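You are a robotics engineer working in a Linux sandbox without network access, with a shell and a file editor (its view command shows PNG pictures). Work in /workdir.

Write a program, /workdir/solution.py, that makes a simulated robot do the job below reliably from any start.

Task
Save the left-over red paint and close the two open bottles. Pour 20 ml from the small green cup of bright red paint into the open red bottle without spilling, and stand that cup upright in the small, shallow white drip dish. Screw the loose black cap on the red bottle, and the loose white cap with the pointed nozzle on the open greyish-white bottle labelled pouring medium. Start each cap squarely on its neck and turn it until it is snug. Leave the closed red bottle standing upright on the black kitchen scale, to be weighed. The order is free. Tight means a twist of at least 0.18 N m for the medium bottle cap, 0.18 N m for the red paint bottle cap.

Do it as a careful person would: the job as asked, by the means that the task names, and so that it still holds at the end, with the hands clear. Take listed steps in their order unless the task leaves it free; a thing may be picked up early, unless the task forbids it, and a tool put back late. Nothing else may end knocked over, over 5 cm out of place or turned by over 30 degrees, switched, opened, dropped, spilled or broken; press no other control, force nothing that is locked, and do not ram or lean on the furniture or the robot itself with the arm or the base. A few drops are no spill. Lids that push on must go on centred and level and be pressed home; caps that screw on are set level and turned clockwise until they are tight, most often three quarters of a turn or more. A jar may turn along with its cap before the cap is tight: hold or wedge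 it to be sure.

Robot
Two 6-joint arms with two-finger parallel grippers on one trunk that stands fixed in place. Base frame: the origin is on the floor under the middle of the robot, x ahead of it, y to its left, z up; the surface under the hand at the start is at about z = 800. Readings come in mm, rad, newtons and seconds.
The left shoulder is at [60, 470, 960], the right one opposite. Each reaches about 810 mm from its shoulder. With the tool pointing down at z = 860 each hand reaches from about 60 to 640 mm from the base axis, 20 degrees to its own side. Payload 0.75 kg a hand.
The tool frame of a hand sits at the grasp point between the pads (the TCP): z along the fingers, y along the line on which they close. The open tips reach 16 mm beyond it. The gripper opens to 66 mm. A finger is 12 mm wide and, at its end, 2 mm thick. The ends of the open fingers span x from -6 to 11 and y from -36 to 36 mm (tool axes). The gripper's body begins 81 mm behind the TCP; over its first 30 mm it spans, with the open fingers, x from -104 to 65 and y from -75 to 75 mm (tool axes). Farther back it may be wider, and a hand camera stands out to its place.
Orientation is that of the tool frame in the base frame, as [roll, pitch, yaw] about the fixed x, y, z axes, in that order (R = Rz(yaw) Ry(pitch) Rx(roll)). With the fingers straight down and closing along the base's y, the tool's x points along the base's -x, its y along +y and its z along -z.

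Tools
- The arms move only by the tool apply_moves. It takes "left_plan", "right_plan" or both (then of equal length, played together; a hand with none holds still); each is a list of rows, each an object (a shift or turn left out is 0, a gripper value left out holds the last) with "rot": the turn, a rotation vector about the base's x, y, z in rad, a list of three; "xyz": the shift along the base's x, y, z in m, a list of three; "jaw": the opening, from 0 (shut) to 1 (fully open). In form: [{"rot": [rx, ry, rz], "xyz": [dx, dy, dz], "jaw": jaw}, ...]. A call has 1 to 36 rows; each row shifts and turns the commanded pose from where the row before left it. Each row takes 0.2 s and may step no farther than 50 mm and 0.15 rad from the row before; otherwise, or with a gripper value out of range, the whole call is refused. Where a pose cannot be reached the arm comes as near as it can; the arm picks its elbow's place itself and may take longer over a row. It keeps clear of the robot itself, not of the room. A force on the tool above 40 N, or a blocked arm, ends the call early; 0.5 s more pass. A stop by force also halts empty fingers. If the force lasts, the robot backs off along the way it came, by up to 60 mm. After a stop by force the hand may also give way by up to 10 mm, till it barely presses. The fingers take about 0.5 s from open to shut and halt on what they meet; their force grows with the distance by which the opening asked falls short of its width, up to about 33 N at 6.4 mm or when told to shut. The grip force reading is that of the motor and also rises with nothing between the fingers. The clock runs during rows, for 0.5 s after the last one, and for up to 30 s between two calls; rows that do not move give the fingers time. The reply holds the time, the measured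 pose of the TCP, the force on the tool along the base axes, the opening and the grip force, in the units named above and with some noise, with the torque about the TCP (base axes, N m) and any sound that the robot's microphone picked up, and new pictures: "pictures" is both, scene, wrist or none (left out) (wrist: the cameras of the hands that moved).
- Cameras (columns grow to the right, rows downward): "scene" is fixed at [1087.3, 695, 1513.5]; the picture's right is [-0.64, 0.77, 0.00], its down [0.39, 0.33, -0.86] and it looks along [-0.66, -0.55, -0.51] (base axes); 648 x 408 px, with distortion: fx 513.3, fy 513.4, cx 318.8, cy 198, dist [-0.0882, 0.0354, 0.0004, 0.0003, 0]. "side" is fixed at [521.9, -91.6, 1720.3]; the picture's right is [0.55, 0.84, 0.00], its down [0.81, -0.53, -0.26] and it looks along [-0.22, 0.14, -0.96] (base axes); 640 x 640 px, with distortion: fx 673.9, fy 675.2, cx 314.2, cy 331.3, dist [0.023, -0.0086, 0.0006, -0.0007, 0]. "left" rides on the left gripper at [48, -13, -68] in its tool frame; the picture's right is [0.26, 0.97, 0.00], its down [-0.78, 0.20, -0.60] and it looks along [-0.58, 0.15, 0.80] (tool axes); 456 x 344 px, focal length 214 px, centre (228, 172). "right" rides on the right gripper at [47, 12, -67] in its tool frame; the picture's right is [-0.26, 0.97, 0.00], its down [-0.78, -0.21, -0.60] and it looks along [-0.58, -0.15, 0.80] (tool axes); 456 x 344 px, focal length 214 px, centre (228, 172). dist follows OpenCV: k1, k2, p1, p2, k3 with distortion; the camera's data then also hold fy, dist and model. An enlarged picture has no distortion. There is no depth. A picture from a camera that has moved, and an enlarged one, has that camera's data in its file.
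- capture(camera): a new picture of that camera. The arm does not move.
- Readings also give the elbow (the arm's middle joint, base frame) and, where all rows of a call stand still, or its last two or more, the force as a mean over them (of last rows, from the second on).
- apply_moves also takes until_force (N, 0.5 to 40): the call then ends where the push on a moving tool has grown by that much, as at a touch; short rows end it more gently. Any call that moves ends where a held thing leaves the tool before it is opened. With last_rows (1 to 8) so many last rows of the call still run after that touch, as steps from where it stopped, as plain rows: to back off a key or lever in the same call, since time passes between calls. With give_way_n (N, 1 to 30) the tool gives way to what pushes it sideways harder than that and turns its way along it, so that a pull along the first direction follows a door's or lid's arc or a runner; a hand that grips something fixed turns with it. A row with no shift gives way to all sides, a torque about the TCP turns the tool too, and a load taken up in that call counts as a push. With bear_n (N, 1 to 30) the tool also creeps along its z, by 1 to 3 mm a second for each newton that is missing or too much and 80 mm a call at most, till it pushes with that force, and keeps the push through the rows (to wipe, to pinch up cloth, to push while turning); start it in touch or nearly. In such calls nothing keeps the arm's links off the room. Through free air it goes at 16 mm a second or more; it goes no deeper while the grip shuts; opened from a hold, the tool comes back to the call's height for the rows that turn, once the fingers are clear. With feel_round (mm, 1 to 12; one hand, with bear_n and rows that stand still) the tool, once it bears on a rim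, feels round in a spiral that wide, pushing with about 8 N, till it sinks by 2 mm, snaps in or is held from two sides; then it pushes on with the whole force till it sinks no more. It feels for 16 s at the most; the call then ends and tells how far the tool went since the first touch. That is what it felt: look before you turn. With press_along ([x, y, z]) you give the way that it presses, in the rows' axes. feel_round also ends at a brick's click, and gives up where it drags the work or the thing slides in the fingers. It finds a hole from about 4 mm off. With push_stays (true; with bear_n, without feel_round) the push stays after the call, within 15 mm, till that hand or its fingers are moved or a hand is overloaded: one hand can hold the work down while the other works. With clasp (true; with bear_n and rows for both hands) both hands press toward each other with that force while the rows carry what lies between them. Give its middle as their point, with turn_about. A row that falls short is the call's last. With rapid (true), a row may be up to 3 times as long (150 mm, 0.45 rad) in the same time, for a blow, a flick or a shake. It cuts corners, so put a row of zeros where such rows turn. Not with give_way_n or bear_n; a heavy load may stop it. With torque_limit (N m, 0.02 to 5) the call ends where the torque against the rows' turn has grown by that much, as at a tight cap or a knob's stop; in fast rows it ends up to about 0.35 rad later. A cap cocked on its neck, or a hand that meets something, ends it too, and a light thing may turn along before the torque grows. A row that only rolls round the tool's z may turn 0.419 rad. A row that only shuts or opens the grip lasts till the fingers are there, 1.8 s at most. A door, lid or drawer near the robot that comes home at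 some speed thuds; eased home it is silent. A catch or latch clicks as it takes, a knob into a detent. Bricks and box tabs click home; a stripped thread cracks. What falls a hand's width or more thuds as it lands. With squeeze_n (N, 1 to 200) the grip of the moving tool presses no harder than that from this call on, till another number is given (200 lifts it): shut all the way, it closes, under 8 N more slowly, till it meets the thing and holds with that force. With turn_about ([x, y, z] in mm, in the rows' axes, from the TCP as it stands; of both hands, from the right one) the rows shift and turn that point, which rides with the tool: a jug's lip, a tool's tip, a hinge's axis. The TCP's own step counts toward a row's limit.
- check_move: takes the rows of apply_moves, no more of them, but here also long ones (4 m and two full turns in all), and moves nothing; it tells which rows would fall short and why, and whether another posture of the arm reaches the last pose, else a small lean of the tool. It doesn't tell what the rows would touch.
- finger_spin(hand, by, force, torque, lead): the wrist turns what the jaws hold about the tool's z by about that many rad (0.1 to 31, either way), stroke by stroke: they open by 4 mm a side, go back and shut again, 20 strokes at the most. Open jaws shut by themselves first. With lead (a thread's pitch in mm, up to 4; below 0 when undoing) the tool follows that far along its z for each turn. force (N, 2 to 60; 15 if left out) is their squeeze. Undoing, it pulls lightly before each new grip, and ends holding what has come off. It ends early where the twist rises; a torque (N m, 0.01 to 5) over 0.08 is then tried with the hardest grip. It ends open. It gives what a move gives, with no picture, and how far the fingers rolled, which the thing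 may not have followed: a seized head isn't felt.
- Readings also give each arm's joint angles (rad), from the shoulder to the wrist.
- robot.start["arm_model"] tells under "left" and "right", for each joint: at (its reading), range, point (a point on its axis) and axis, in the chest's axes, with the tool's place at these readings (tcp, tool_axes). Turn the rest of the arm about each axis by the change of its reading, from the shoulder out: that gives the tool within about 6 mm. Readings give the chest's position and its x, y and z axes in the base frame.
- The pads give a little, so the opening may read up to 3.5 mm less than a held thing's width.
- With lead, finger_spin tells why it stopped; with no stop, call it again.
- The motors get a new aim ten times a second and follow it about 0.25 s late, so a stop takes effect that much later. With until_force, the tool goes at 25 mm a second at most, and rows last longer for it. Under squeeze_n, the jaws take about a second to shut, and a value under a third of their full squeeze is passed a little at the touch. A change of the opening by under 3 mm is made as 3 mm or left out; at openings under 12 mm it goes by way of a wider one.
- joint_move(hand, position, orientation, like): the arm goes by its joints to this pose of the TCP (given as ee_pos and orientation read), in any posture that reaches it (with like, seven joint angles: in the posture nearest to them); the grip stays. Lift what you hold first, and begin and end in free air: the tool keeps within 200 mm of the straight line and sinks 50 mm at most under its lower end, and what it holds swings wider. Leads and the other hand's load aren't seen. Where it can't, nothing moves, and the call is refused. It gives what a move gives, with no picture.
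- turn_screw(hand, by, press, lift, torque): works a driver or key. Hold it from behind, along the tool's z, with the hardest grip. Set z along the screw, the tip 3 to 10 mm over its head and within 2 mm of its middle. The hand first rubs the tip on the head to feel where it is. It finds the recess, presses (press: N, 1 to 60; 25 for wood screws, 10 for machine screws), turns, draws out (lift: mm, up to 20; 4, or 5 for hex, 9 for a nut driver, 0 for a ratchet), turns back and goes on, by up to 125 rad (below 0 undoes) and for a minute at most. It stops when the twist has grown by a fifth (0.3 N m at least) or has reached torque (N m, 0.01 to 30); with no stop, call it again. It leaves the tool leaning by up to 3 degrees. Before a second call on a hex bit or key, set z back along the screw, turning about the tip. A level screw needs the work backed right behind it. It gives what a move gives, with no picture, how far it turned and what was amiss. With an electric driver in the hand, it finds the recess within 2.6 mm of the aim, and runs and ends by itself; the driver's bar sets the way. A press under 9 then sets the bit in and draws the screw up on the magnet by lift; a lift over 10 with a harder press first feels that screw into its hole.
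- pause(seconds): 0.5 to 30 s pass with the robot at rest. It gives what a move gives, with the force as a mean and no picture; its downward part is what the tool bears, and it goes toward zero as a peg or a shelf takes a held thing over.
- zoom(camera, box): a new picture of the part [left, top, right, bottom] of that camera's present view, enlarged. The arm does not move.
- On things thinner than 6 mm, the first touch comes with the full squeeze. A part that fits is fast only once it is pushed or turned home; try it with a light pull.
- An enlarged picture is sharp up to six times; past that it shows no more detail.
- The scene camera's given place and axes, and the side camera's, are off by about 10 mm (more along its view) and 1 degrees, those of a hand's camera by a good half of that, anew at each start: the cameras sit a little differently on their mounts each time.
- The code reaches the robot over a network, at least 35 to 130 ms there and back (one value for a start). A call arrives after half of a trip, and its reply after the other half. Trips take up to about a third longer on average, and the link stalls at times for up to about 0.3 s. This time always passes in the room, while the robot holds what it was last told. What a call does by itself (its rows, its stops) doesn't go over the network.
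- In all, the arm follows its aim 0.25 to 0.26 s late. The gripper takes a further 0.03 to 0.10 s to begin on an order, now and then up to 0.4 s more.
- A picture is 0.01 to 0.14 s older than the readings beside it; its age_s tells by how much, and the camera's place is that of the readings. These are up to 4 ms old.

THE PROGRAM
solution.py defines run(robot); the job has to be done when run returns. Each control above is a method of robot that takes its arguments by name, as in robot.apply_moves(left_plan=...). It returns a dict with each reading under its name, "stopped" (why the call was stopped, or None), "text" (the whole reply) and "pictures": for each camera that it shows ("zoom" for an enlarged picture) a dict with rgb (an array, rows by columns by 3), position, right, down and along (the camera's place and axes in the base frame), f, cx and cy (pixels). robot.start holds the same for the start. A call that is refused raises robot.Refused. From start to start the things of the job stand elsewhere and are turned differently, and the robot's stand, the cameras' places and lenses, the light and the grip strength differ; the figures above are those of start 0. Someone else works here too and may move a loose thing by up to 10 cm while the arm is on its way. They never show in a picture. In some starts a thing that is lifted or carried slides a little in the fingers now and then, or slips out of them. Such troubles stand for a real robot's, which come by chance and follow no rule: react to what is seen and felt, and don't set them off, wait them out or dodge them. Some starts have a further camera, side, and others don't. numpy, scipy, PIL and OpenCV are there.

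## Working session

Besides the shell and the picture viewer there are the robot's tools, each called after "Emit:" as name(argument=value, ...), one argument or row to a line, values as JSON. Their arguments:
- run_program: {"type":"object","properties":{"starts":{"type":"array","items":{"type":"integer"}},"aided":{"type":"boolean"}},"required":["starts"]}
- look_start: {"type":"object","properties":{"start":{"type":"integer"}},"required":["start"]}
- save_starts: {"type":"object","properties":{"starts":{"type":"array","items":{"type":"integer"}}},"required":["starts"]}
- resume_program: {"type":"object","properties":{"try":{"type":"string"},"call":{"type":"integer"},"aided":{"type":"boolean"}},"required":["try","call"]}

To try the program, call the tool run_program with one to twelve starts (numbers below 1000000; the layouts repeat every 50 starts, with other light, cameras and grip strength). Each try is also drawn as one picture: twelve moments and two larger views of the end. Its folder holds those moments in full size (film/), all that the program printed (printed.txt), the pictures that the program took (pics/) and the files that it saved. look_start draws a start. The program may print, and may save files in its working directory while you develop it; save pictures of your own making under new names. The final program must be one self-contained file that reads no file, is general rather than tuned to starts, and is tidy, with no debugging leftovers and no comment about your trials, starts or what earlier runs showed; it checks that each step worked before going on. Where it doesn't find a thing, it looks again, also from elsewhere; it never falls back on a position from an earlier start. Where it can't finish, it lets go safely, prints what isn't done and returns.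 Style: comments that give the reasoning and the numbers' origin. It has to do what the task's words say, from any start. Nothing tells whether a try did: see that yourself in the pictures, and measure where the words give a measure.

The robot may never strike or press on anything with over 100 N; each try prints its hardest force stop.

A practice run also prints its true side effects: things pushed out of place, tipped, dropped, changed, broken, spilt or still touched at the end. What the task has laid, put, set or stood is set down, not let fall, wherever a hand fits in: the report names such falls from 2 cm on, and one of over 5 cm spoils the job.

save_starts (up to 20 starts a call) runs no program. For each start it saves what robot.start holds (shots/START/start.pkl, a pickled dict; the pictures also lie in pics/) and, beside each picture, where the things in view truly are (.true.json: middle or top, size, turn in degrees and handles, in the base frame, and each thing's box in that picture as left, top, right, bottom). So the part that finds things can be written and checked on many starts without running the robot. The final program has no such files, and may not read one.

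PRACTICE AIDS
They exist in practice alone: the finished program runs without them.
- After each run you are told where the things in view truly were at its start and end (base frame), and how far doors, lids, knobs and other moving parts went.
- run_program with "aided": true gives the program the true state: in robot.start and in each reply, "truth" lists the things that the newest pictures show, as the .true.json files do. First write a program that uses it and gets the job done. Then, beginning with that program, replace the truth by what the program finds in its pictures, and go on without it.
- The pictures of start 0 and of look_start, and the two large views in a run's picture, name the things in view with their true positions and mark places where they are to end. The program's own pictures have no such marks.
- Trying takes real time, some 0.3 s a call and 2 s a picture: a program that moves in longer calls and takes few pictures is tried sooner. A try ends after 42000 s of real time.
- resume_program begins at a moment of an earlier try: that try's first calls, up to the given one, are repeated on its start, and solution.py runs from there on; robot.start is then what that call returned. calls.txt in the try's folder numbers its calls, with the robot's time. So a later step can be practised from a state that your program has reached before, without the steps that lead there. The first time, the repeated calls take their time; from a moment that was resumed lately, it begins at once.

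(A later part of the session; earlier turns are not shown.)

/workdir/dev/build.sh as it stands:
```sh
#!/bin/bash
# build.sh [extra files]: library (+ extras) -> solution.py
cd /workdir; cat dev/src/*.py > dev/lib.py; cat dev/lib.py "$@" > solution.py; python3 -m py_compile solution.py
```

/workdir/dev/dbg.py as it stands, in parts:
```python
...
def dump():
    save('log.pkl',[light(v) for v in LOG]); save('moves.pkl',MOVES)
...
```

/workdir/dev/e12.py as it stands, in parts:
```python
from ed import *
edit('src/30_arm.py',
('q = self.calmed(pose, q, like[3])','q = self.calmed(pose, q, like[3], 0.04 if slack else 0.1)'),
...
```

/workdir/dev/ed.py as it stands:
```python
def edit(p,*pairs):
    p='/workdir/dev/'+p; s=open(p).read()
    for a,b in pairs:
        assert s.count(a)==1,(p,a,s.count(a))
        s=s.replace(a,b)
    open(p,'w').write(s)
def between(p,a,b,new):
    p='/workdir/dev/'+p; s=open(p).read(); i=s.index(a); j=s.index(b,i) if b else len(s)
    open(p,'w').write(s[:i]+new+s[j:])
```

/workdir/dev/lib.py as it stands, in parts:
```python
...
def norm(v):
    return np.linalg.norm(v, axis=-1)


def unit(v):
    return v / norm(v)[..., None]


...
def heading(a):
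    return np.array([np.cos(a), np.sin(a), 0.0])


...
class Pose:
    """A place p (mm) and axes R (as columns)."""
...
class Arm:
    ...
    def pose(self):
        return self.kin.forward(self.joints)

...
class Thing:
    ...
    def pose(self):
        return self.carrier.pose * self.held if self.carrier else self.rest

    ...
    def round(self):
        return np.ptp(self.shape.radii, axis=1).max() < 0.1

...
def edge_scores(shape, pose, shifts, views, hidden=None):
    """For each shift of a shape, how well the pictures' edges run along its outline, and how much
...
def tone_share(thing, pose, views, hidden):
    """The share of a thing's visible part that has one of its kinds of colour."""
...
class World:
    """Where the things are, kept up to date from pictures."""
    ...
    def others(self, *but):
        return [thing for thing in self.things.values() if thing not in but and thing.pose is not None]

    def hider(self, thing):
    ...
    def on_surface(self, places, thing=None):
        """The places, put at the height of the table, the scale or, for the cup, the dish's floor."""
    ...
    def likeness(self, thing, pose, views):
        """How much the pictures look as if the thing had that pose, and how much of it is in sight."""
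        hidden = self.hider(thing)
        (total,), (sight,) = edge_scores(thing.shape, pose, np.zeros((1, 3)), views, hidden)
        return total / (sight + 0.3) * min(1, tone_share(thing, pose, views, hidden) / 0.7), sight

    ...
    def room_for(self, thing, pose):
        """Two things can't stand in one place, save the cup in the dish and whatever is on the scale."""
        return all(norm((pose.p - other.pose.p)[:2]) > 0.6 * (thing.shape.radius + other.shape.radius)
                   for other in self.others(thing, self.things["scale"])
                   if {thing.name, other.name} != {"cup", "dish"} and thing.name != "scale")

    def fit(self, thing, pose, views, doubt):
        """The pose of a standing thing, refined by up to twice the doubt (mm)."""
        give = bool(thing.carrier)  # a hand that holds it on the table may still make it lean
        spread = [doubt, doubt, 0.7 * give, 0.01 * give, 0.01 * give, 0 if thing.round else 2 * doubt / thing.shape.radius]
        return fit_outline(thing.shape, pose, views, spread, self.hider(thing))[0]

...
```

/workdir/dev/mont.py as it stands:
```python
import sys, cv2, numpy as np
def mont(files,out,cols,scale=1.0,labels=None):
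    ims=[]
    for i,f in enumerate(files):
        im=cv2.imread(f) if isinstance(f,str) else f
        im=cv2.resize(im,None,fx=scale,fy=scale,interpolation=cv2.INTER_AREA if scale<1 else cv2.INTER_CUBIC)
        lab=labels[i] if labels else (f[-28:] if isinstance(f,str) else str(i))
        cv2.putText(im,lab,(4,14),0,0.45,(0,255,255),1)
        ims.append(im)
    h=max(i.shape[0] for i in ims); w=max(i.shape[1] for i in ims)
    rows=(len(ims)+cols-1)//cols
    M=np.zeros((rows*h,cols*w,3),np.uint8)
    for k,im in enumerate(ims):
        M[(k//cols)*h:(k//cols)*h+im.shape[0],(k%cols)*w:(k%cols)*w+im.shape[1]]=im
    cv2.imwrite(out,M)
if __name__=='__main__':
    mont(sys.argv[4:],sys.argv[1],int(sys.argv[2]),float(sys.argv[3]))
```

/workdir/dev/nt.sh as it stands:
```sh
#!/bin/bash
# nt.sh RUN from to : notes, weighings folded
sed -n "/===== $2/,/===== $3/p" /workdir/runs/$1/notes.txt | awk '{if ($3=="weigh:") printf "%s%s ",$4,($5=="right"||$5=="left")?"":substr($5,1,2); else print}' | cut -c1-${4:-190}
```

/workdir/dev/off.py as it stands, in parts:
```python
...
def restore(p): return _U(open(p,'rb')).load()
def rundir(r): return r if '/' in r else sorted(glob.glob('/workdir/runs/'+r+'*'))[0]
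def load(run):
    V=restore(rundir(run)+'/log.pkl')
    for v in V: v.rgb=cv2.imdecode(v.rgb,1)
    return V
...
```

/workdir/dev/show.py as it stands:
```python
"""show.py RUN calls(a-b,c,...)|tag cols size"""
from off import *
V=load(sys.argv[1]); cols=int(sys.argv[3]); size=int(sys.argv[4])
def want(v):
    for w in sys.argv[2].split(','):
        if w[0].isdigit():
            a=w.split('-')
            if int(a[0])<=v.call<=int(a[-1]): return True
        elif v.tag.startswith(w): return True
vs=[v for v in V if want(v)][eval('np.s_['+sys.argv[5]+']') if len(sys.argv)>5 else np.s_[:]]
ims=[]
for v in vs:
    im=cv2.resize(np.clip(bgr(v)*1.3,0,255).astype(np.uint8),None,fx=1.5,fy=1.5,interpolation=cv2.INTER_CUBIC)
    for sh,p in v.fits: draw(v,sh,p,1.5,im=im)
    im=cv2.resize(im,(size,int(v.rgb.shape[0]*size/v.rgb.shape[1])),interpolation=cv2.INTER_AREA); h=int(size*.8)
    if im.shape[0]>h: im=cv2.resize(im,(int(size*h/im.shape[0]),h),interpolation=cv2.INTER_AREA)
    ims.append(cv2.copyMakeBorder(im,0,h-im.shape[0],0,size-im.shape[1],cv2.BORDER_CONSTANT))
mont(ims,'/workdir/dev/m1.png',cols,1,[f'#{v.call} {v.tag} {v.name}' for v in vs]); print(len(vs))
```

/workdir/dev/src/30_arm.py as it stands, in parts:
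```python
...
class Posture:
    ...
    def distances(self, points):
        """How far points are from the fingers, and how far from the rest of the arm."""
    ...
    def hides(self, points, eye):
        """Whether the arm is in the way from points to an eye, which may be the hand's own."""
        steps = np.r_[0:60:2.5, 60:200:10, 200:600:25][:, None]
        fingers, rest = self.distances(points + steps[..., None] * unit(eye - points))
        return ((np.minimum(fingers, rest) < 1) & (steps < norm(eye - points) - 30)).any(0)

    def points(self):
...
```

View /workdir/dev/m1.png

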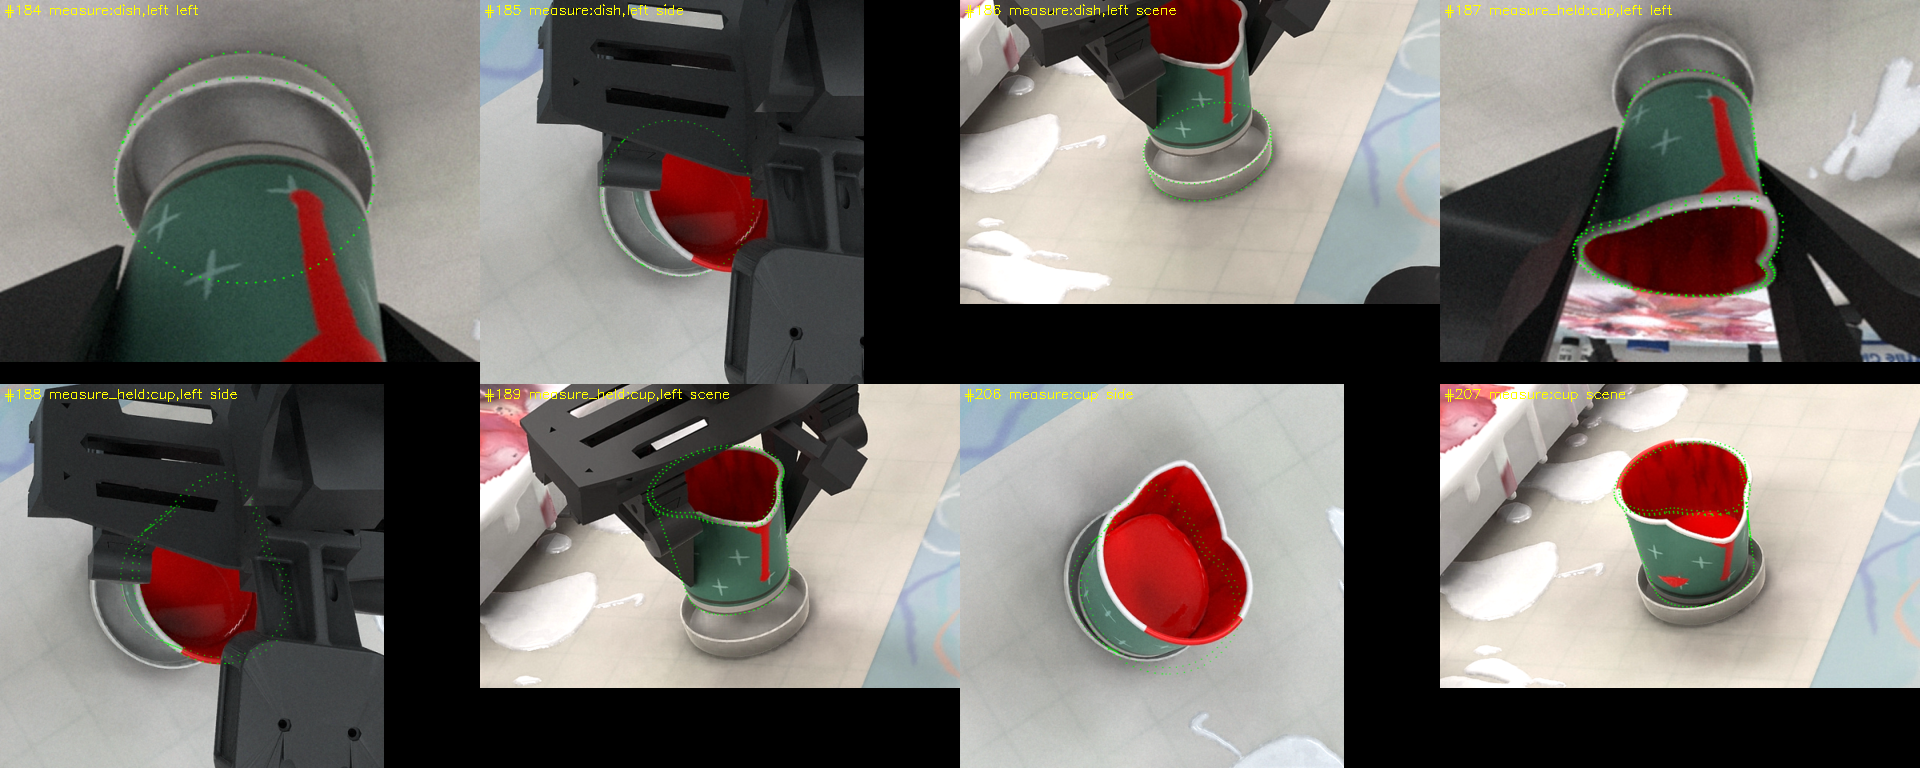

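```bash
cd /workdir; python3 dev/show.py 033_start66 367-369,408-409,513-514,518-523 4 480
```

```text
13
```

View /workdir/dev/m1.png

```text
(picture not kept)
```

```bash
cd /workdir; cat > dev/t9.py <<'E'
from off import *
run='033_start66'; V=load(run)
job,k,c=restore(rundir(run)+'/state_6.pkl'); W=job.world
for v in V:
    if v.call in (367,368,369,408,409,513,514,518,519,520,521,522,523):
        sh,p=[f for f in v.fits if f[0].height>155 and f[0].radius>29][0]
        th=job.medium; th.shape=sh; th.pose=p
        h=W.hider(th); t,s=edge_scores(sh,p,np.zeros((1,3)),[v],h)
        print(v.call,v.name,'edge %.2f sight %.2f tone %.2f'%(t[0]/max(s[0],1e-3),s[0],tone_share(th,p,[v],h)),'white %.0f'%v.white,v.pose.p.round())
E
python3 dev/t9.py
python3 - <<'E'
import pickle,glob,numpy as np
np.set_printoptions(suppress=True)
out=[]
for f in sorted(glob.glob('/workdir/shots/*/start.pkl'),key=lambda f:int(f.split('/')[-2])):
    s=pickle.load(open(f,'rb')); out.append('%s:%s%s'%(f.split('/')[-2],np.round(s['pictures']['scene']['position']).astype(int).tolist(),'' if 'side' in s['pictures'] else 'NOSIDE'))
print(' '.join(out))
E
```

```text
367 right edge 0.33 sight 0.92 tone 1.00 white 150 [ 370. -211. 1055.]
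368 side edge 0.45 sight 0.16 tone 1.00 white 144 [ 509.  -52. 1725.]
369 scene edge 0.30 sight 1.00 tone 0.08 white 160 [ 291.  728. 1341.]
408 side edge 0.33 sight 1.00 tone 1.00 white 144 [ 509.  -52. 1725.]
409 scene edge 0.06 sight 0.99 tone 0.19 white 160 [ 291.  728. 1341.]
513 side edge 0.50 sight 1.00 tone 1.00 white 144 [ 509.  -52. 1725.]
514 scene edge 0.25 sight 1.00 tone 0.19 white 160 [ 291.  728. 1341.]
518 right edge 0.39 sight 0.87 tone 1.00 white 150 [ 350. -142. 1082.]
519 side edge 0.40 sight 0.19 tone 1.00 white 144 [ 509.  -52. 1725.]
520 scene edge 0.26 sight 1.00 tone 0.16 white 160 [ 291.  728. 1341.]
521 right edge 0.33 sight 0.88 tone 0.99 white 150 [ 350. -142. 1082.]
522 side edge 0.46 sight 0.19 tone 1.00 white 144 [ 509.  -52. 1725.]
523 scene edge 0.26 sight 1.00 tone 0.14 white 160 [ 291.  728. 1341.]
0:[1087, 695, 1514] 1:[764, -492, 1503] 2:[503, 556, 1544] 3:[779, -697, 1620] 4:[362, 751, 1364] 5:[853, 29, 1561] 6:[218, 539, 1626] 7:[815, 375, 1652] 8:[746, 361, 1680] 9:[809, 495, 1597] 10:[238, 659, 1452] 11:[1014, 509, 1808] 12:[1022, 373, 1441] 13:[930, -134, 1552] 14:[839, 428, 1561] 15:[1102, 316, 1766] 16:[558, -372, 1574] 17:[644, 793, 1395] 18:[844, 167, 1643] 19:[916, -84, 1521] 20:[456, -303, 1612] 21:[804, -392, 1452] 22:[662, 441, 1555] 23:[681, 702, 1498] 24:[993, -162, 1466] 25:[929, 1309, 1713] 26:[722, 420, 1521] 27:[719, 455, 1493] 28:[728, -264, 1569] 29:[897, -673, 1594] 30:[-78, 526, 1588] 31:[-1, 542, 1675] 32:[940, 265, 1476] 33:[752, 390, 1542] 34:[919, 111, 1412] 35:[-365, -297, 1416] 36:[794, 597, 1440] 37:[908, -62, 1521] 38:[563, 616, 1616] 39:[883, 153, 1659] 40:[889, 428, 1470] 41:[607, -367, 1577] 42:[747, 489, 1480] 43:[1003, -232, 1442] 44:[524, 518, 1528] 45:[492, -422, 1716] 46:[822, -492, 1412] 47:[746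, 504, 1607] 48:[814, 536, 1912] 49:[1084, -448, 1418] 50:[588, -345, 1607] 51:[566, 558, 1457] 52:[912, 395, 1376] 53:[858, 697, 1734] 54:[789, -438, 1833] 55:[934, 59, 1478] 100:[1005, -368, 1798] 101:[798, 169, 1598] 102:[968, 715, 1633] 103:[485, -452, 1498] 1000:[678, 417, 1566] 1001:[710, 488, 1676] 1002:[763, -288, 1569] 1003:[262, 633, 1522] 50004:[711, 541, 1408] 50005:[700, -482, 1429] 900006:[870, 434, 1464] 900007:[752, 516, 1398] 900008:[896, -114, 1506] 900009:[1026, 208, 1353]
```

```bash
cd /workdir/dev; python3 - <<'E'
from ed import *
edit('src/30_arm.py',('''        steps = np.r_[0:60:2.5, 60:200:10, 200:600:25][:, None]
        fingers, rest = self.distances(points + steps[..., None] * unit(eye - points))
        return ((np.minimum(fingers, rest) < 1) & (steps < norm(eye - points) - 30)).any(0)
''','''        far = norm(eye - points) - 30
        steps = np.r_[0:60:2.5, 60:200:10, 200:far.max(initial=0):25][:, None]
        fingers, rest = self.distances(points + steps[..., None] * unit(eye - points))
        return ((np.minimum(fingers, rest) < np.maximum(1, steps / 80 - 1)) & (steps < far)).any(0)
'''))
E
./build.sh dbg.py; cat > t10.py <<'E'
from off import *
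import itertools,os,collections
def groups(V):
    out=[]
    for v in V:
        if out and out[-1][-1].tag==v.tag and out[-1][-1].call==v.call-1 and v.name not in [w.name for w in out[-1]]: out[-1].append(v)
        else: out.append([v])
    return out
def name_of(sh):
    r,h=sh.radius,sh.height
    return 'scale' if r>100 else 'dish' if h<12 else 'black cap' if h<17 else 'white cap' if h<50 else 'cup' if h<60 else 'medium bottle' if r>29 else 'red bottle'
def scenes(run):
    W=World(None)
    for g in groups(load(run)):
        if not g[0].fits: continue
        if g[0].tag.startswith('refresh'):
            for t in W.things.values(): t.rest=None
        for sh,p in g[0].fits:
            t=W.things[name_of(sh)]; t.shape,t.rest=sh,p
        yield W,g
if __name__=='__main__':
    S=collections.defaultdict(list); rng=np.random.default_rng(0)
    for run in sorted(glob.glob('/workdir/runs/033*')+glob.glob('/workdir/runs/029*')):
        if not os.path.exists(run+'/log.pkl'): continue
        for W,g in scenes(run):
            kind=g[0].tag.split(':')[0]; key=(run[-2:],g[0].call)
            if kind in('measure','measure_held'):
                t=W.things[name_of(g[0].fits[0][0])]
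                S[t.name,kind].append((*W.likeness(t,t.pose,g),*key))
                if kind=='measure':
                    S[t.name,'measure noside'].append((*W.likeness(t,t.pose,[v for v in g if v.name!='side']),*key))
            elif kind=='refresh':
                for t in W.others():
                    if t.pose.p[2]>819: continue
                    l=W.likeness(t,t.pose,g)
                    if l[1]>.5: S[t.name,'refresh'].append((*l,*key))
                    if t.name in('medium bottle','white cap','dish'):
                        a=rng.uniform(0,7); p=Pose(W.on_surface(t.pose.p+heading(a)*rng.uniform(20,100)),t.pose.R)
                        if W.room_for(t,p):
                            l=W.likeness(t,p,g)
                            if l[1]>.5: S[t.name,'null'].append((*l,*key)); S[t.name,'null fit'].append((*W.likeness(t,W.fit(t,p,g,3),g),*key))
    pickle.dump(dict(S),open('/tmp/S.pkl','wb'))
    for k in sorted(S):
        a=sorted(S[k],reverse='null' in k[1]); print(k,len(a),np.percentile([x[0] for x in a],[5,50,95]),['%.2f/%.1f %s#%d'%x for x in a[:4]])
E
time python3 t10.py
```

```text
('black cap', 'measure') 19 [0.54 0.57 0.59] ['0.53/1.7 60#312', '0.55/1.6 73#319', '0.55/1.5 68#253', '0.55/2.0 63#408']
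('black cap', 'measure noside') 19 [0.53 0.56 0.58] ['0.52/1.0 61#232', '0.53/1.0 60#260', '0.54/1.0 73#257', '0.55/1.6 60#312']
('black cap', 'measure_held') 17 [0.22 0.35 0.52] ['0.18/1.1 60#322', '0.23/1.0 73#333', '0.26/1.1 68#266', '0.27/1.2 69#283']
('black cap', 'refresh') 135 [0.48 0.63 0.67] ['0.39/2.0 69#220', '0.44/3.0 72#323', '0.46/3.0 71#235', '0.46/1.4 69#240']
('cup', 'measure') 29 [0.42 0.62 0.64] ['0.30/1.7 72#80', '0.33/1.8 66#206', '0.55/1.9 64#75', '0.58/1.9 63#86']
('cup', 'measure noside') 29 [0.4  0.57 0.61] ['0.30/0.9 66#206', '0.34/1.6 72#80', '0.49/0.9 63#252', '0.51/0.9 70#184']
('cup', 'measure_held') 32 [0.39 0.53 0.6 ] ['0.28/1.1 72#229', '0.33/2.6 72#107', '0.43/2.5 72#164', '0.44/1.0 67#182']
('cup', 'refresh') 205 [0.35 0.61 0.65] ['0.31/2.6 69#338', '0.33/2.7 66#551', '0.33/2.7 66#518', '0.33/2.7 66#536']
('dish', 'measure') 13 [0.39 0.48 0.51] ['0.29/1.4 73#194', '0.45/1.0 67#179', '0.46/1.7 60#207', '0.47/1.1 70#171']
('dish', 'measure noside') 13 [0.37 0.46 0.51] ['0.27/1.2 73#194', '0.44/1.4 63#232', '0.44/1.5 60#207', '0.45/0.6 65#160']
('dish', 'null') 235 [-0.09 -0.01  0.08] ['0.14/2.3 69#96', '0.13/2.2 60#52', '0.12/1.2 65#242', '0.12/1.7 70#188']
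('dish', 'null fit') 235 [-0.06  0.01  0.11] ['0.39/1.3 70#289', '0.34/1.1 65#478', '0.31/2.2 60#52', '0.29/2.0 73#94']
('dish', 'refresh') 235 [0.11 0.35 0.44] ['0.00/1.5 73#279', '0.00/1.5 73#373', '0.02/2.2 73#389', '0.05/2.2 72#443']
('medium bottle', 'measure') 78 [0.3  0.35 0.39] ['0.26/1.0 66#408', '0.27/1.1 66#367', '0.27/1.1 66#521', '0.30/2.7 65#464']
('medium bottle', 'measure noside') 78 [0.24 0.32 0.36] ['0.00/0.0 66#408', '0.00/0.0 66#513', '0.23/1.7 65#464', '0.24/1.7 67#416']
('medium bottle', 'measure_held') 16 [0.26 0.32 0.36] ['0.22/0.8 66#386', '0.27/1.4 73#564', '0.28/1.6 72#629', '0.28/1.7 67#500']
('medium bottle', 'null') 222 [-0.07 -0.    0.06] ['0.10/2.0 66#77', '0.10/2.3 63#516', '0.10/2.5 61#197', '0.09/2.6 64#291']
('medium bottle', 'null fit') 222 [-0.05  0.02  0.11] ['0.17/2.0 64#72', '0.16/2.3 71#374', '0.16/2.0 60#72', '0.14/3.0 61#280']
('medium bottle', 'refresh') 228 [0.24 0.32 0.37] ['0.10/1.9 73#495', '0.18/3.0 73#301', '0.19/1.8 67#428', '0.19/3.0 63#384']
('red bottle', 'measure') 136 [0.41 0.52 0.59] ['0.32/2.7 64#234', '0.33/2.4 66#257', '0.38/0.9 66#318', '0.38/2.6 68#235']
('red bottle', 'measure noside') 136 [0.29 0.48 0.55] ['0.00/0.0 66#247', '0.00/0.0 66#318', '0.18/1.7 64#234', '0.21/1.4 66#257']
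('red bottle', 'measure_held') 39 [0.38 0.48 0.54] ['0.19/1.3 67#215', '0.37/1.9 66#228', '0.39/1.5 63#279', '0.39/1.5 68#214']
('red bottle', 'refresh') 201 [0.39 0.55 0.61] ['0.24/1.8 66#225', '0.29/1.6 63#276', '0.30/1.6 69#220', '0.30/1.5 73#279']
('scale', 'refresh') 235 [0.53 0.63 0.7 ] ['0.36/1.7 72#226', '0.41/1.5 72#257', '0.44/1.7 72#273', '0.48/1.8 72#443']
('white cap', 'measure') 15 [0.34 0.38 0.42] ['0.34/1.6 61#491', '0.34/1.1 65#481', '0.36/1.7 67#431', '0.36/1.1 69#586']
('white cap', 'measure noside') 15 [0.34 0.38 0.41] ['0.34/1.6 61#491', '0.34/1.1 65#481', '0.36/1.7 67#431', '0.36/1.1 69#586']
('white cap', 'measure_held') 22 [0.24 0.31 0.38] ['0.23/0.8 69#541', '0.24/1.0 64#421', '0.24/1.2 65#429', '0.25/0.9 69#446']
('white cap', 'null') 210 [-0.07 -0.    0.04] ['0.10/0.5 71#391', '0.07/1.0 69#374', '0.05/1.6 72#479', '0.05/2.0 72#306']
('white cap', 'null fit') 210 [-0.05  0.01  0.06] ['0.10/1.4 69#399', '0.09/1.0 69#374', '0.09/2.0 72#306', '0.08/1.0 61#175']
('white cap', 'refresh') 214 [0.26 0.41 0.49] ['0.16/0.6 68#332', '0.20/1.1 65#426', '0.21/0.7 61#388', '0.21/2.0 70#289']cat: dbg.py: No such file or directory

real	4m14.658s
user	4m19.481s
sys	0m1.966s
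```

```bash
cd /workdir; cat runs/033_start73/printed.txt; dev/nt.sh 033_start73 1 2 | tail -42; grep -n "#4[89][0-9]\|#50[0-9]" runs/033_start73/notes.txt | cut -c1-170
```

```text
22.6 ml poured
Trying to close the medium bottle: the medium bottle is no longer where it was
time 909.8 calls 589 pics 227 cpu 138
 148.4 #68 jaws: left (66.0,) -> 65.9 F 0.0 
 155.5 #71 release:left  
 155.5 #71 put:left,scale  
 155.5 #73 measure:red bottle at [401.7 194.2 818. ] moved [-0.4  1.1  0. ] [0. 0. 0.] deg tilt 0.0 like 0.59 true-mine [-4.7  3.8 -0.7] tilt 0 
 160.3 #74 jaws: left (66.0,) -> 65.9 F 0.2 
 169.1 #77   settle left [379.   3. 887.] [-0.7 -0.8  5.1] -> [-2.   1.  -0.3] 0.4deg n 1 F [-7. 21.  1.]
 169.1 #80 refresh:left,cup False 
 169.1 #83 measure:cup,left at [442.4  42.7 800. ] moved [ 0.  -0.2  0. ] [ 0.  0. -0.] deg tilt 0.0 like 0.64 true-mine [-3.4  3.3  0.2] tilt 0 
 172.5 #84   settle left [389.   9. 878.] [-0.5 -0.2 -1. ] -> [-0.5 -0.2 -1. ] 0.5deg n 0 F [ 11. -32.  -5.]
 180.1 #89   settle left [436.  39. 834.] [1.2 0.1 0.5] -> [-0.3  0.6  0.5] 0.5deg n 4 F [-6. 13.  4.]
 182.7 #90 jaws: left (0, 8) -> 48.6 F 7.0 
 184.7 #91   settle left [437.  38. 853.] [-1.   2.  -0.4] -> [-1.   2.  -0.4] 0.5deg n 0 F [  9. -16.  -9.]
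 184.7 #91 take:cup  cpu 5
 187.9 #92   settle left [438.  36. 985.] [-0.1 -2.1  1.7] -> [-0.1 -2.1  1.7] 0.4deg n 0 F [ 2. -1. -9.]
 190.5 #93   settle left [384. 113. 985.] [-0.3  1.2 -0.6] -> [-0.3  1.2 -0.6] 0.3deg n 0 F [ 12. -22.  -2.]
 190.5 #93 carry:left  
 190.5 #96 refresh:left,red bottle False 
 192.5 #97 jaws: right (66.0,) -> 66.1 F 0.1 
149 149  200.1 #106 measure:red bottle,left,right at [401.5 194.3 818. ] moved [-0.1  0.2  0. ] [0. 0. 0.] deg tilt 0.0 like 0.52 true-mine [-4.5  3.7 -0.7] tilt 0 
 200.1 #110 measure_held:cup,left,right at [386.2 117.2 954.8] moved [-0.3 -1.1  0.1] [-0.1  0.5 -1.8] deg tilt 0.5 like 0.48 true-mine [-3.4  2.7  0.4] tilt 0 
 204.9 #111   settle left [387. 134. 975.] [ 1.3 -0.   0. ] -> [ 1.3 -0.   0. ] 0.2deg n 0 F [ 11. -23.  -1.]
 209.1 #112 tip:left 0.0 -> 24.0 
 209.1 #112   settle left [401. 190. 995.] [-0.1 -0.1  0.6] -> [-0.1 -0.1  0.6] 0.2deg n 0 F [ 12. -18.   1.]
149 149 149  213.8 #118 tip:left 24.0 -> 30.0 
 213.8 #118   settle left [402. 195. 995.] [ 0.8 -0.3  0.3] -> [ 0.8 -0.3  0.3] 0.2deg n 0 F [ 11. -17.   1.]
149 149 149  218.6 #124 tip:left 30.0 -> 36.0 
 218.6 #124   settle left [402. 199. 995.] [-0.5 -0.1  0. ] -> [-0.5 -0.1  0. ] 0.3deg n 0 F [ 11. -16.   2.]
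149 149 149  223.4 #130 tip:left 36.0 -> 42.0 
 223.4 #130   settle left [403. 202. 994.] [ 0.3 -0.3  0.1] -> [ 0.3 -0.3  0.1] 0.2deg n 0 F [ 12. -15.   2.]
149 149 149  228.2 #136 tip:left 42.0 -> 48.0 
 228.2 #136   settle left [403. 202. 989.] [-0.7 -0.2  0.2] -> [-0.7 -0.2  0.2] 0.1deg n 0 F [ 12. -15.   2.]
149 149 149  232.9 #142 tip:left 48.0 -> 54.0 
 232.9 #142   settle left [403. 202. 986.] [ 0.8 -0.6 -0.7] -> [ 0.8 -0.6 -0.7] 0.2deg n 0 F [ 12. -14.   1.]
149 149 149  237.7 #148 tip:left 54.0 -> 60.0 
 237.7 #148   settle left [403. 202. 982.] [-1.1 -0.6 -0.2] -> [-1.1 -0.6 -0.2] 0.2deg n 0 F [ 12. -13.   2.]
157 163 165 166 167 168 168 169 169 169  251.6 #168 tip:left 60.0 -> 64.4 
 251.6 #168   settle left [403. 202. 980.] [0.1 0.7 0.7] -> [0.1 0.7 0.7] 0.3deg n 0 F [ 13. -12.   2.]
169 169 169  256.4 #174 tip:left 64.4 -> 69.6 
 256.4 #174   settle left [403. 202. 978.] [-0.7 -0.6 -0. ] -> [-0.7 -0.6 -0. ] 0.1deg n 0 F [ 12. -11.   1.]
174 178  259.8 #178 tip:left 69.6 -> 54.6 
 269.1 #180 tip:left 54.6 -> 0.0 
179  279.7 #185 ===== 2 stand the cup in the dish
247: 735.6 #482 search:medium bottle True [ 456. -180.  800.] true-mine [-0.8  4.1  0. ] tilt 0 
248: 735.6 #482 refresh:left,medium bottle False 
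249: 735.6 #485 measure:medium bottle,left at [ 455.4 -178.7  800. ] moved [-0.4  1.3  0. ] [0. 0. 0.] deg tilt 0.0 like 0.31 true-mine [-0.4  2.7  0. ] tilt 0 
250: 740.6 #487   settle left [ 426. -131.  890.] [-0.3 -1.2  1.7] -> [ 0.2  0.1 -0.5] 0.1deg n 1 F [-8. 15.  6.]
251: 744.1 #489   settle left [ 451. -171.  886.] [1.9 1.1 0.8] -> [0.6 0.5 0.6] 0.3deg n 1 F [-7. 11.  6.]
252: 745.7 #490 jaws: left (0, 28) -> 56.5 F 28.3 
253: 748.1 #492 jaws: right (66.0,) -> 66.1 F 0.0 
254: 752.8 #494   settle right [ 369. -303.  884.] [-1.2  1.6  3.3] -> [ 1.  -0.8  1.6] 0.4deg n 1 F [ 6.  3. -7.]
255: 752.8 #497 refresh:right,white cap False 
256: 752.8 #500 measure:white cap,right at [ 368.9 -303.5  800. ] moved [-0.4 -0.2  0. ] [0. 0. 0.] deg tilt 0.0 like 0.38 true-mine [ 1.1  3.5 -0.8] tilt 0 
257: 756.0 #501   settle right [ 369. -303.  869.] [ 0.1 -0.5  0.8] -> [ 0.1 -0.5  0.8] 0.1deg n 0 F [-0.  2.  6.]
258: 758.4 #502   settle right [ 369. -303.  820.] [ 0.2  0.2 -0.9] -> [ 0.2  0.2 -0.9] 0.2deg n 0 F [2. 1. 6.]
259: 761.0 #503 jaws: right (0, 15) -> 36.0 F 13.1 
260: 763.0 #504   settle right [ 367. -305.  839.] [ 1.3  0.6 -0.3] -> [ 1.3  0.6 -0.3] 0.3deg n 0 F [ 1. -1. -9.]
261: 763.0 #504 take:white cap  
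262: 766.5 #505   settle right [ 366. -305. 1005.] [ 0.3 -1.1 -0.5] -> [ 0.3 -1.1 -0.5] 0.4deg n 0 F [ 0.  1. -8.]
263: 777.1 #507   settle right [ 431. -185. 1005.] [-1.5 -2.4  1.6] -> [-1.5 -2.4  1.6] 0.4deg n 0 F [-5. -4.  0.]
264: 777.1 #507 carry:right  
```

```bash
cd /workdir; cat runs/033_start69/printed.txt; dev/nt.sh 033_start69 5 6 | grep -n "white cap\|=====" | cut -c1-190; python3 dev/show.py 033_start73 495-497 3 600
```

```text
19.5 ml poured
Trying to close the medium bottle: the white cap sits askew in the fingers
Trying to close the medium bottle: the white cap sits askew in the fingers
time 1066.8 calls 684 pics 265 cpu 137
1: 554.5 #355 ===== 5 close the medium bottle
31: 643.1 #421 refresh:right,white cap False 
32: 643.1 #424 measure:white cap,right at [ 362.8 -248.7  800. ] moved [ 0.2 -0.   0. ] [0. 0. 0.] deg tilt 0.0 like 0.41 true-mine [ 7.2 -1.3 -0.8] tilt 0 
37: 659.8 #433 take:white cap  
42: 675.9 #440 measure_held:white cap,right at [ 439.4 -153.3  985.9] moved [-2.1  0.9 -0.4] [ 0.8 -0.5  0. ] deg tilt 0.3 like 0.32 true-mine [ 7.7 -1.7  0.3] tilt 0 
47: 683.6 #448 measure_held:white cap,right at [ 386.  -229.   821.4] moved [-0.6 -0.9  0. ] [-0.   0.2  0. ] deg tilt 0.2 like 0.24 true-mine [ 8.  -1.9  0.8] tilt 0 
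55: 715.1 #468 ===== 5 close the medium bottle
65: 752.1 #493 refresh:right,white cap False 
66: 752.1 #496 measure:white cap,right at [ 387.4 -227.8  800. ] moved [0.9 0.6 0. ] [0. 0. 0.] deg tilt 0.0 like 0.37 true-mine [ 6.6 -2.2 -0.8] tilt 0 
71: 767.7 #504 take:white cap  
76: 789.0 #513 measure_held:white cap,right at [ 441.6 -156.2  984.9] moved [-2.1  0.3 -0.4] [ 0.1  1.5 -0. ] deg tilt 1.3 like 0.32 true-mine [ 5.9 -1.9  0.3] tilt 1 
88: 828.4 #535 measure_held:white cap,right at [ 447.7 -152.1  986.5] moved [-2.1 -0.5  1.6] [-1.2 10.1  0. ] deg tilt 11.7 like 0.32 true-mine [ 5.5 -1.6  0.2] tilt 10 
93: 836.2 #543 measure_held:white cap,right at [ 386.7 -229.   820.1] moved [ 0.3 -0.  -0.1] [-0.5  0.2 -0. ] deg tilt 0.6 like 0.23 true-mine [ 6.2 -1.3  0.1] tilt 2 
101: 870.1 #565 ===== 5 close the medium bottle
111: 901.1 #585 refresh:right,white cap False 
112: 901.1 #588 measure:white cap,right at [ 386.4 -227.5  800. ] moved [-0.3  0.4  0. ] [0. 0. 0.] deg tilt 0.0 like 0.36 true-mine [ 6.6 -1.5 -0.8] tilt 0 
117: 913.1 #593 take:white cap  
122: 934.4 #602 measure_held:white cap,right at [ 447.1 -156.3  986.6] moved [-1.3  0.   0. ] [ 0.   0.2 -0. ] deg tilt 0.6 like 0.32 true-mine [ 6.2 -1.8 -0.4] tilt 1 
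141:1014.3 #635 ===== 6 put the medium bottle back
3
```

View /workdir/dev/m1.png

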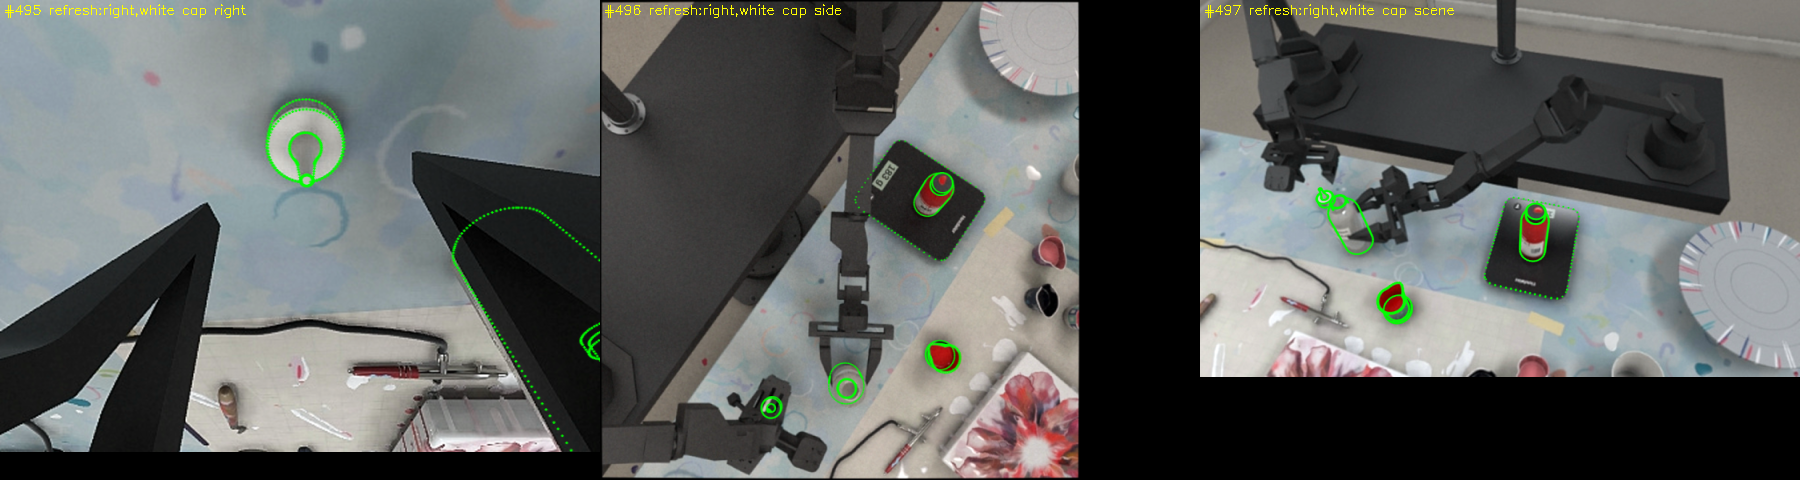

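```bash
cd /workdir; for r in runs/029_start6[0-5] runs/033_*; do echo -n "${r: -2}: "; sed -n '/===== 1/,/===== 2/p' $r/notes.txt | awk '{if ($3=="weigh:") {if ($4!=last||seen) printf "%s ",$4; if (first==""&&$4!="None") first=$4; if ($4!=first&&$4!="None") seen=1; last=$4} else if ($3~/^tip/) printf "[%s@%d] ",$6,$1}' | sed 's/\[\(24\|30\|36\|42\).0@[0-9]*\] //g'; echo; done; sed -n '/===== 1/,/===== 2/p' runs/033_start73/notes.txt | grep "weigh\|tip" | tail -22 | cut -c1-60
```

```text
60: 149 [48.0@255] [54.0@260] 156 158 159 158 [62.4@268] 163 167 169 170 171 [47.4@275] [0.0@284] 172 
61: 149 [48.0@263] [54.0@268] 151 152 153 153 154 154 154 [65.3@281] 163 168 170 171 [50.3@287] [0.0@296] 172 
62: 149 [48.0@249] [54.0@253] 150 153 154 155 156 156 157 157 157 [63.1@267] 163 168 170 171 [48.1@273] [0.0@282] 172 
63: 149 150 149 149 149 149 149 149 149 149 149 149 149 [48.0@273] 149 149 149 [54.0@278] 150 153 155 156 157 157 157 [63.1@289] 163 168 170 172 [48.1@296] [0.0@305] 172 
64: 149 [48.0@268] [54.0@273] 151 155 157 159 160 160 160 [61.0@284] 167 169 169 170 170 170 [46.0@295] [0.0@304] 171 
65: 149 [48.0@234] [54.0@239] 151 152 153 153 153 [66.1@248] 164 169 171 [51.1@253] [0.0@262] 172 
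66: 149 [48.0@243] [54.0@248] 150 153 155 156 156 157 157 157 [65.8@260] 167 172 174 174 175 [50.8@267] [0.0@276] 176 
67: 149 [48.0@255] [54.0@260] 146 153 154 155 156 156 155 [67.3@272] 169 173 175 [52.3@277] [0.0@287] 175 
68: 149 [48.0@213] [54.0@218] 153 155 156 157 158 158 159 159 159 [64.3@234] 166 171 173 174 175 [49.3@242] [0.0@251] 176 
69: 149 150 149 149 149 149 149 149 149 149 149 149 149 [48.0@231] 149 149 149 [54.0@236] 149 149 149 [60.0@241] 156 161 163 164 165 166 166 166 [66.7@253] 171 174 177 [51.7@258] [0.0@267] 175 
70: 149 [48.0@220] [54.0@225] 152 154 155 156 156 156 [66.5@236] 165 170 172 173 174 174 175 [51.5@246] [0.0@255] 175 
71: 149 [48.0@217] [54.0@222] 150 153 155 156 157 157 158 158 158 [65.0@235] 165 171 173 174 175 [50.0@242] [0.0@251] 176 
72: 149 150 152 153 154 154 155 156 149 156 157 158 159 159 198 [27.0@261] [0.0@268] 164 [44.0@282] 161 163 164 165 198 [29.0@290] [0.0@297] 166 [45.5@311] 166 166 167 198 [30.5@317] [0.0@325] 170 [44.8@339] 177 [29.8@341] [0.0@348] 173 173 
73: 149 [48.0@228] [54.0@232] [60.0@237] 157 163 165 166 167 168 168 169 169 169 [64.4@251] 169 169 169 [69.6@256] 174 178 [54.6@259] [0.0@269] 179 
 235.6 #147 weigh: 149 right 
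 237.7 #148 tip:left 54.0 -> 60.0 
 237.7 #149 weigh: 157 right 
 239.0 #151 weigh: 163 right 
 240.4 #153 weigh: 165 right 
 241.7 #155 weigh: 166 right 
 243.1 #157 weigh: 167 right 
 244.4 #159 weigh: 168 right 
 245.8 #161 weigh: 168 right 
 247.1 #163 weigh: 169 right 
 248.4 #165 weigh: 169 right 
 249.8 #167 weigh: 169 right 
 251.6 #168 tip:left 60.0 -> 64.4 
 251.6 #169 weigh: 169 right 
 253.0 #171 weigh: 169 right 
 254.3 #173 weigh: 169 right 
 256.4 #174 tip:left 64.4 -> 69.6 
 256.4 #175 weigh: 174 right 
 257.7 #177 weigh: 178 right 
 259.8 #178 tip:left 69.6 -> 54.6 
 269.1 #180 tip:left 54.6 -> 0.0 
 271.3 #182 weigh: 179 right 
```

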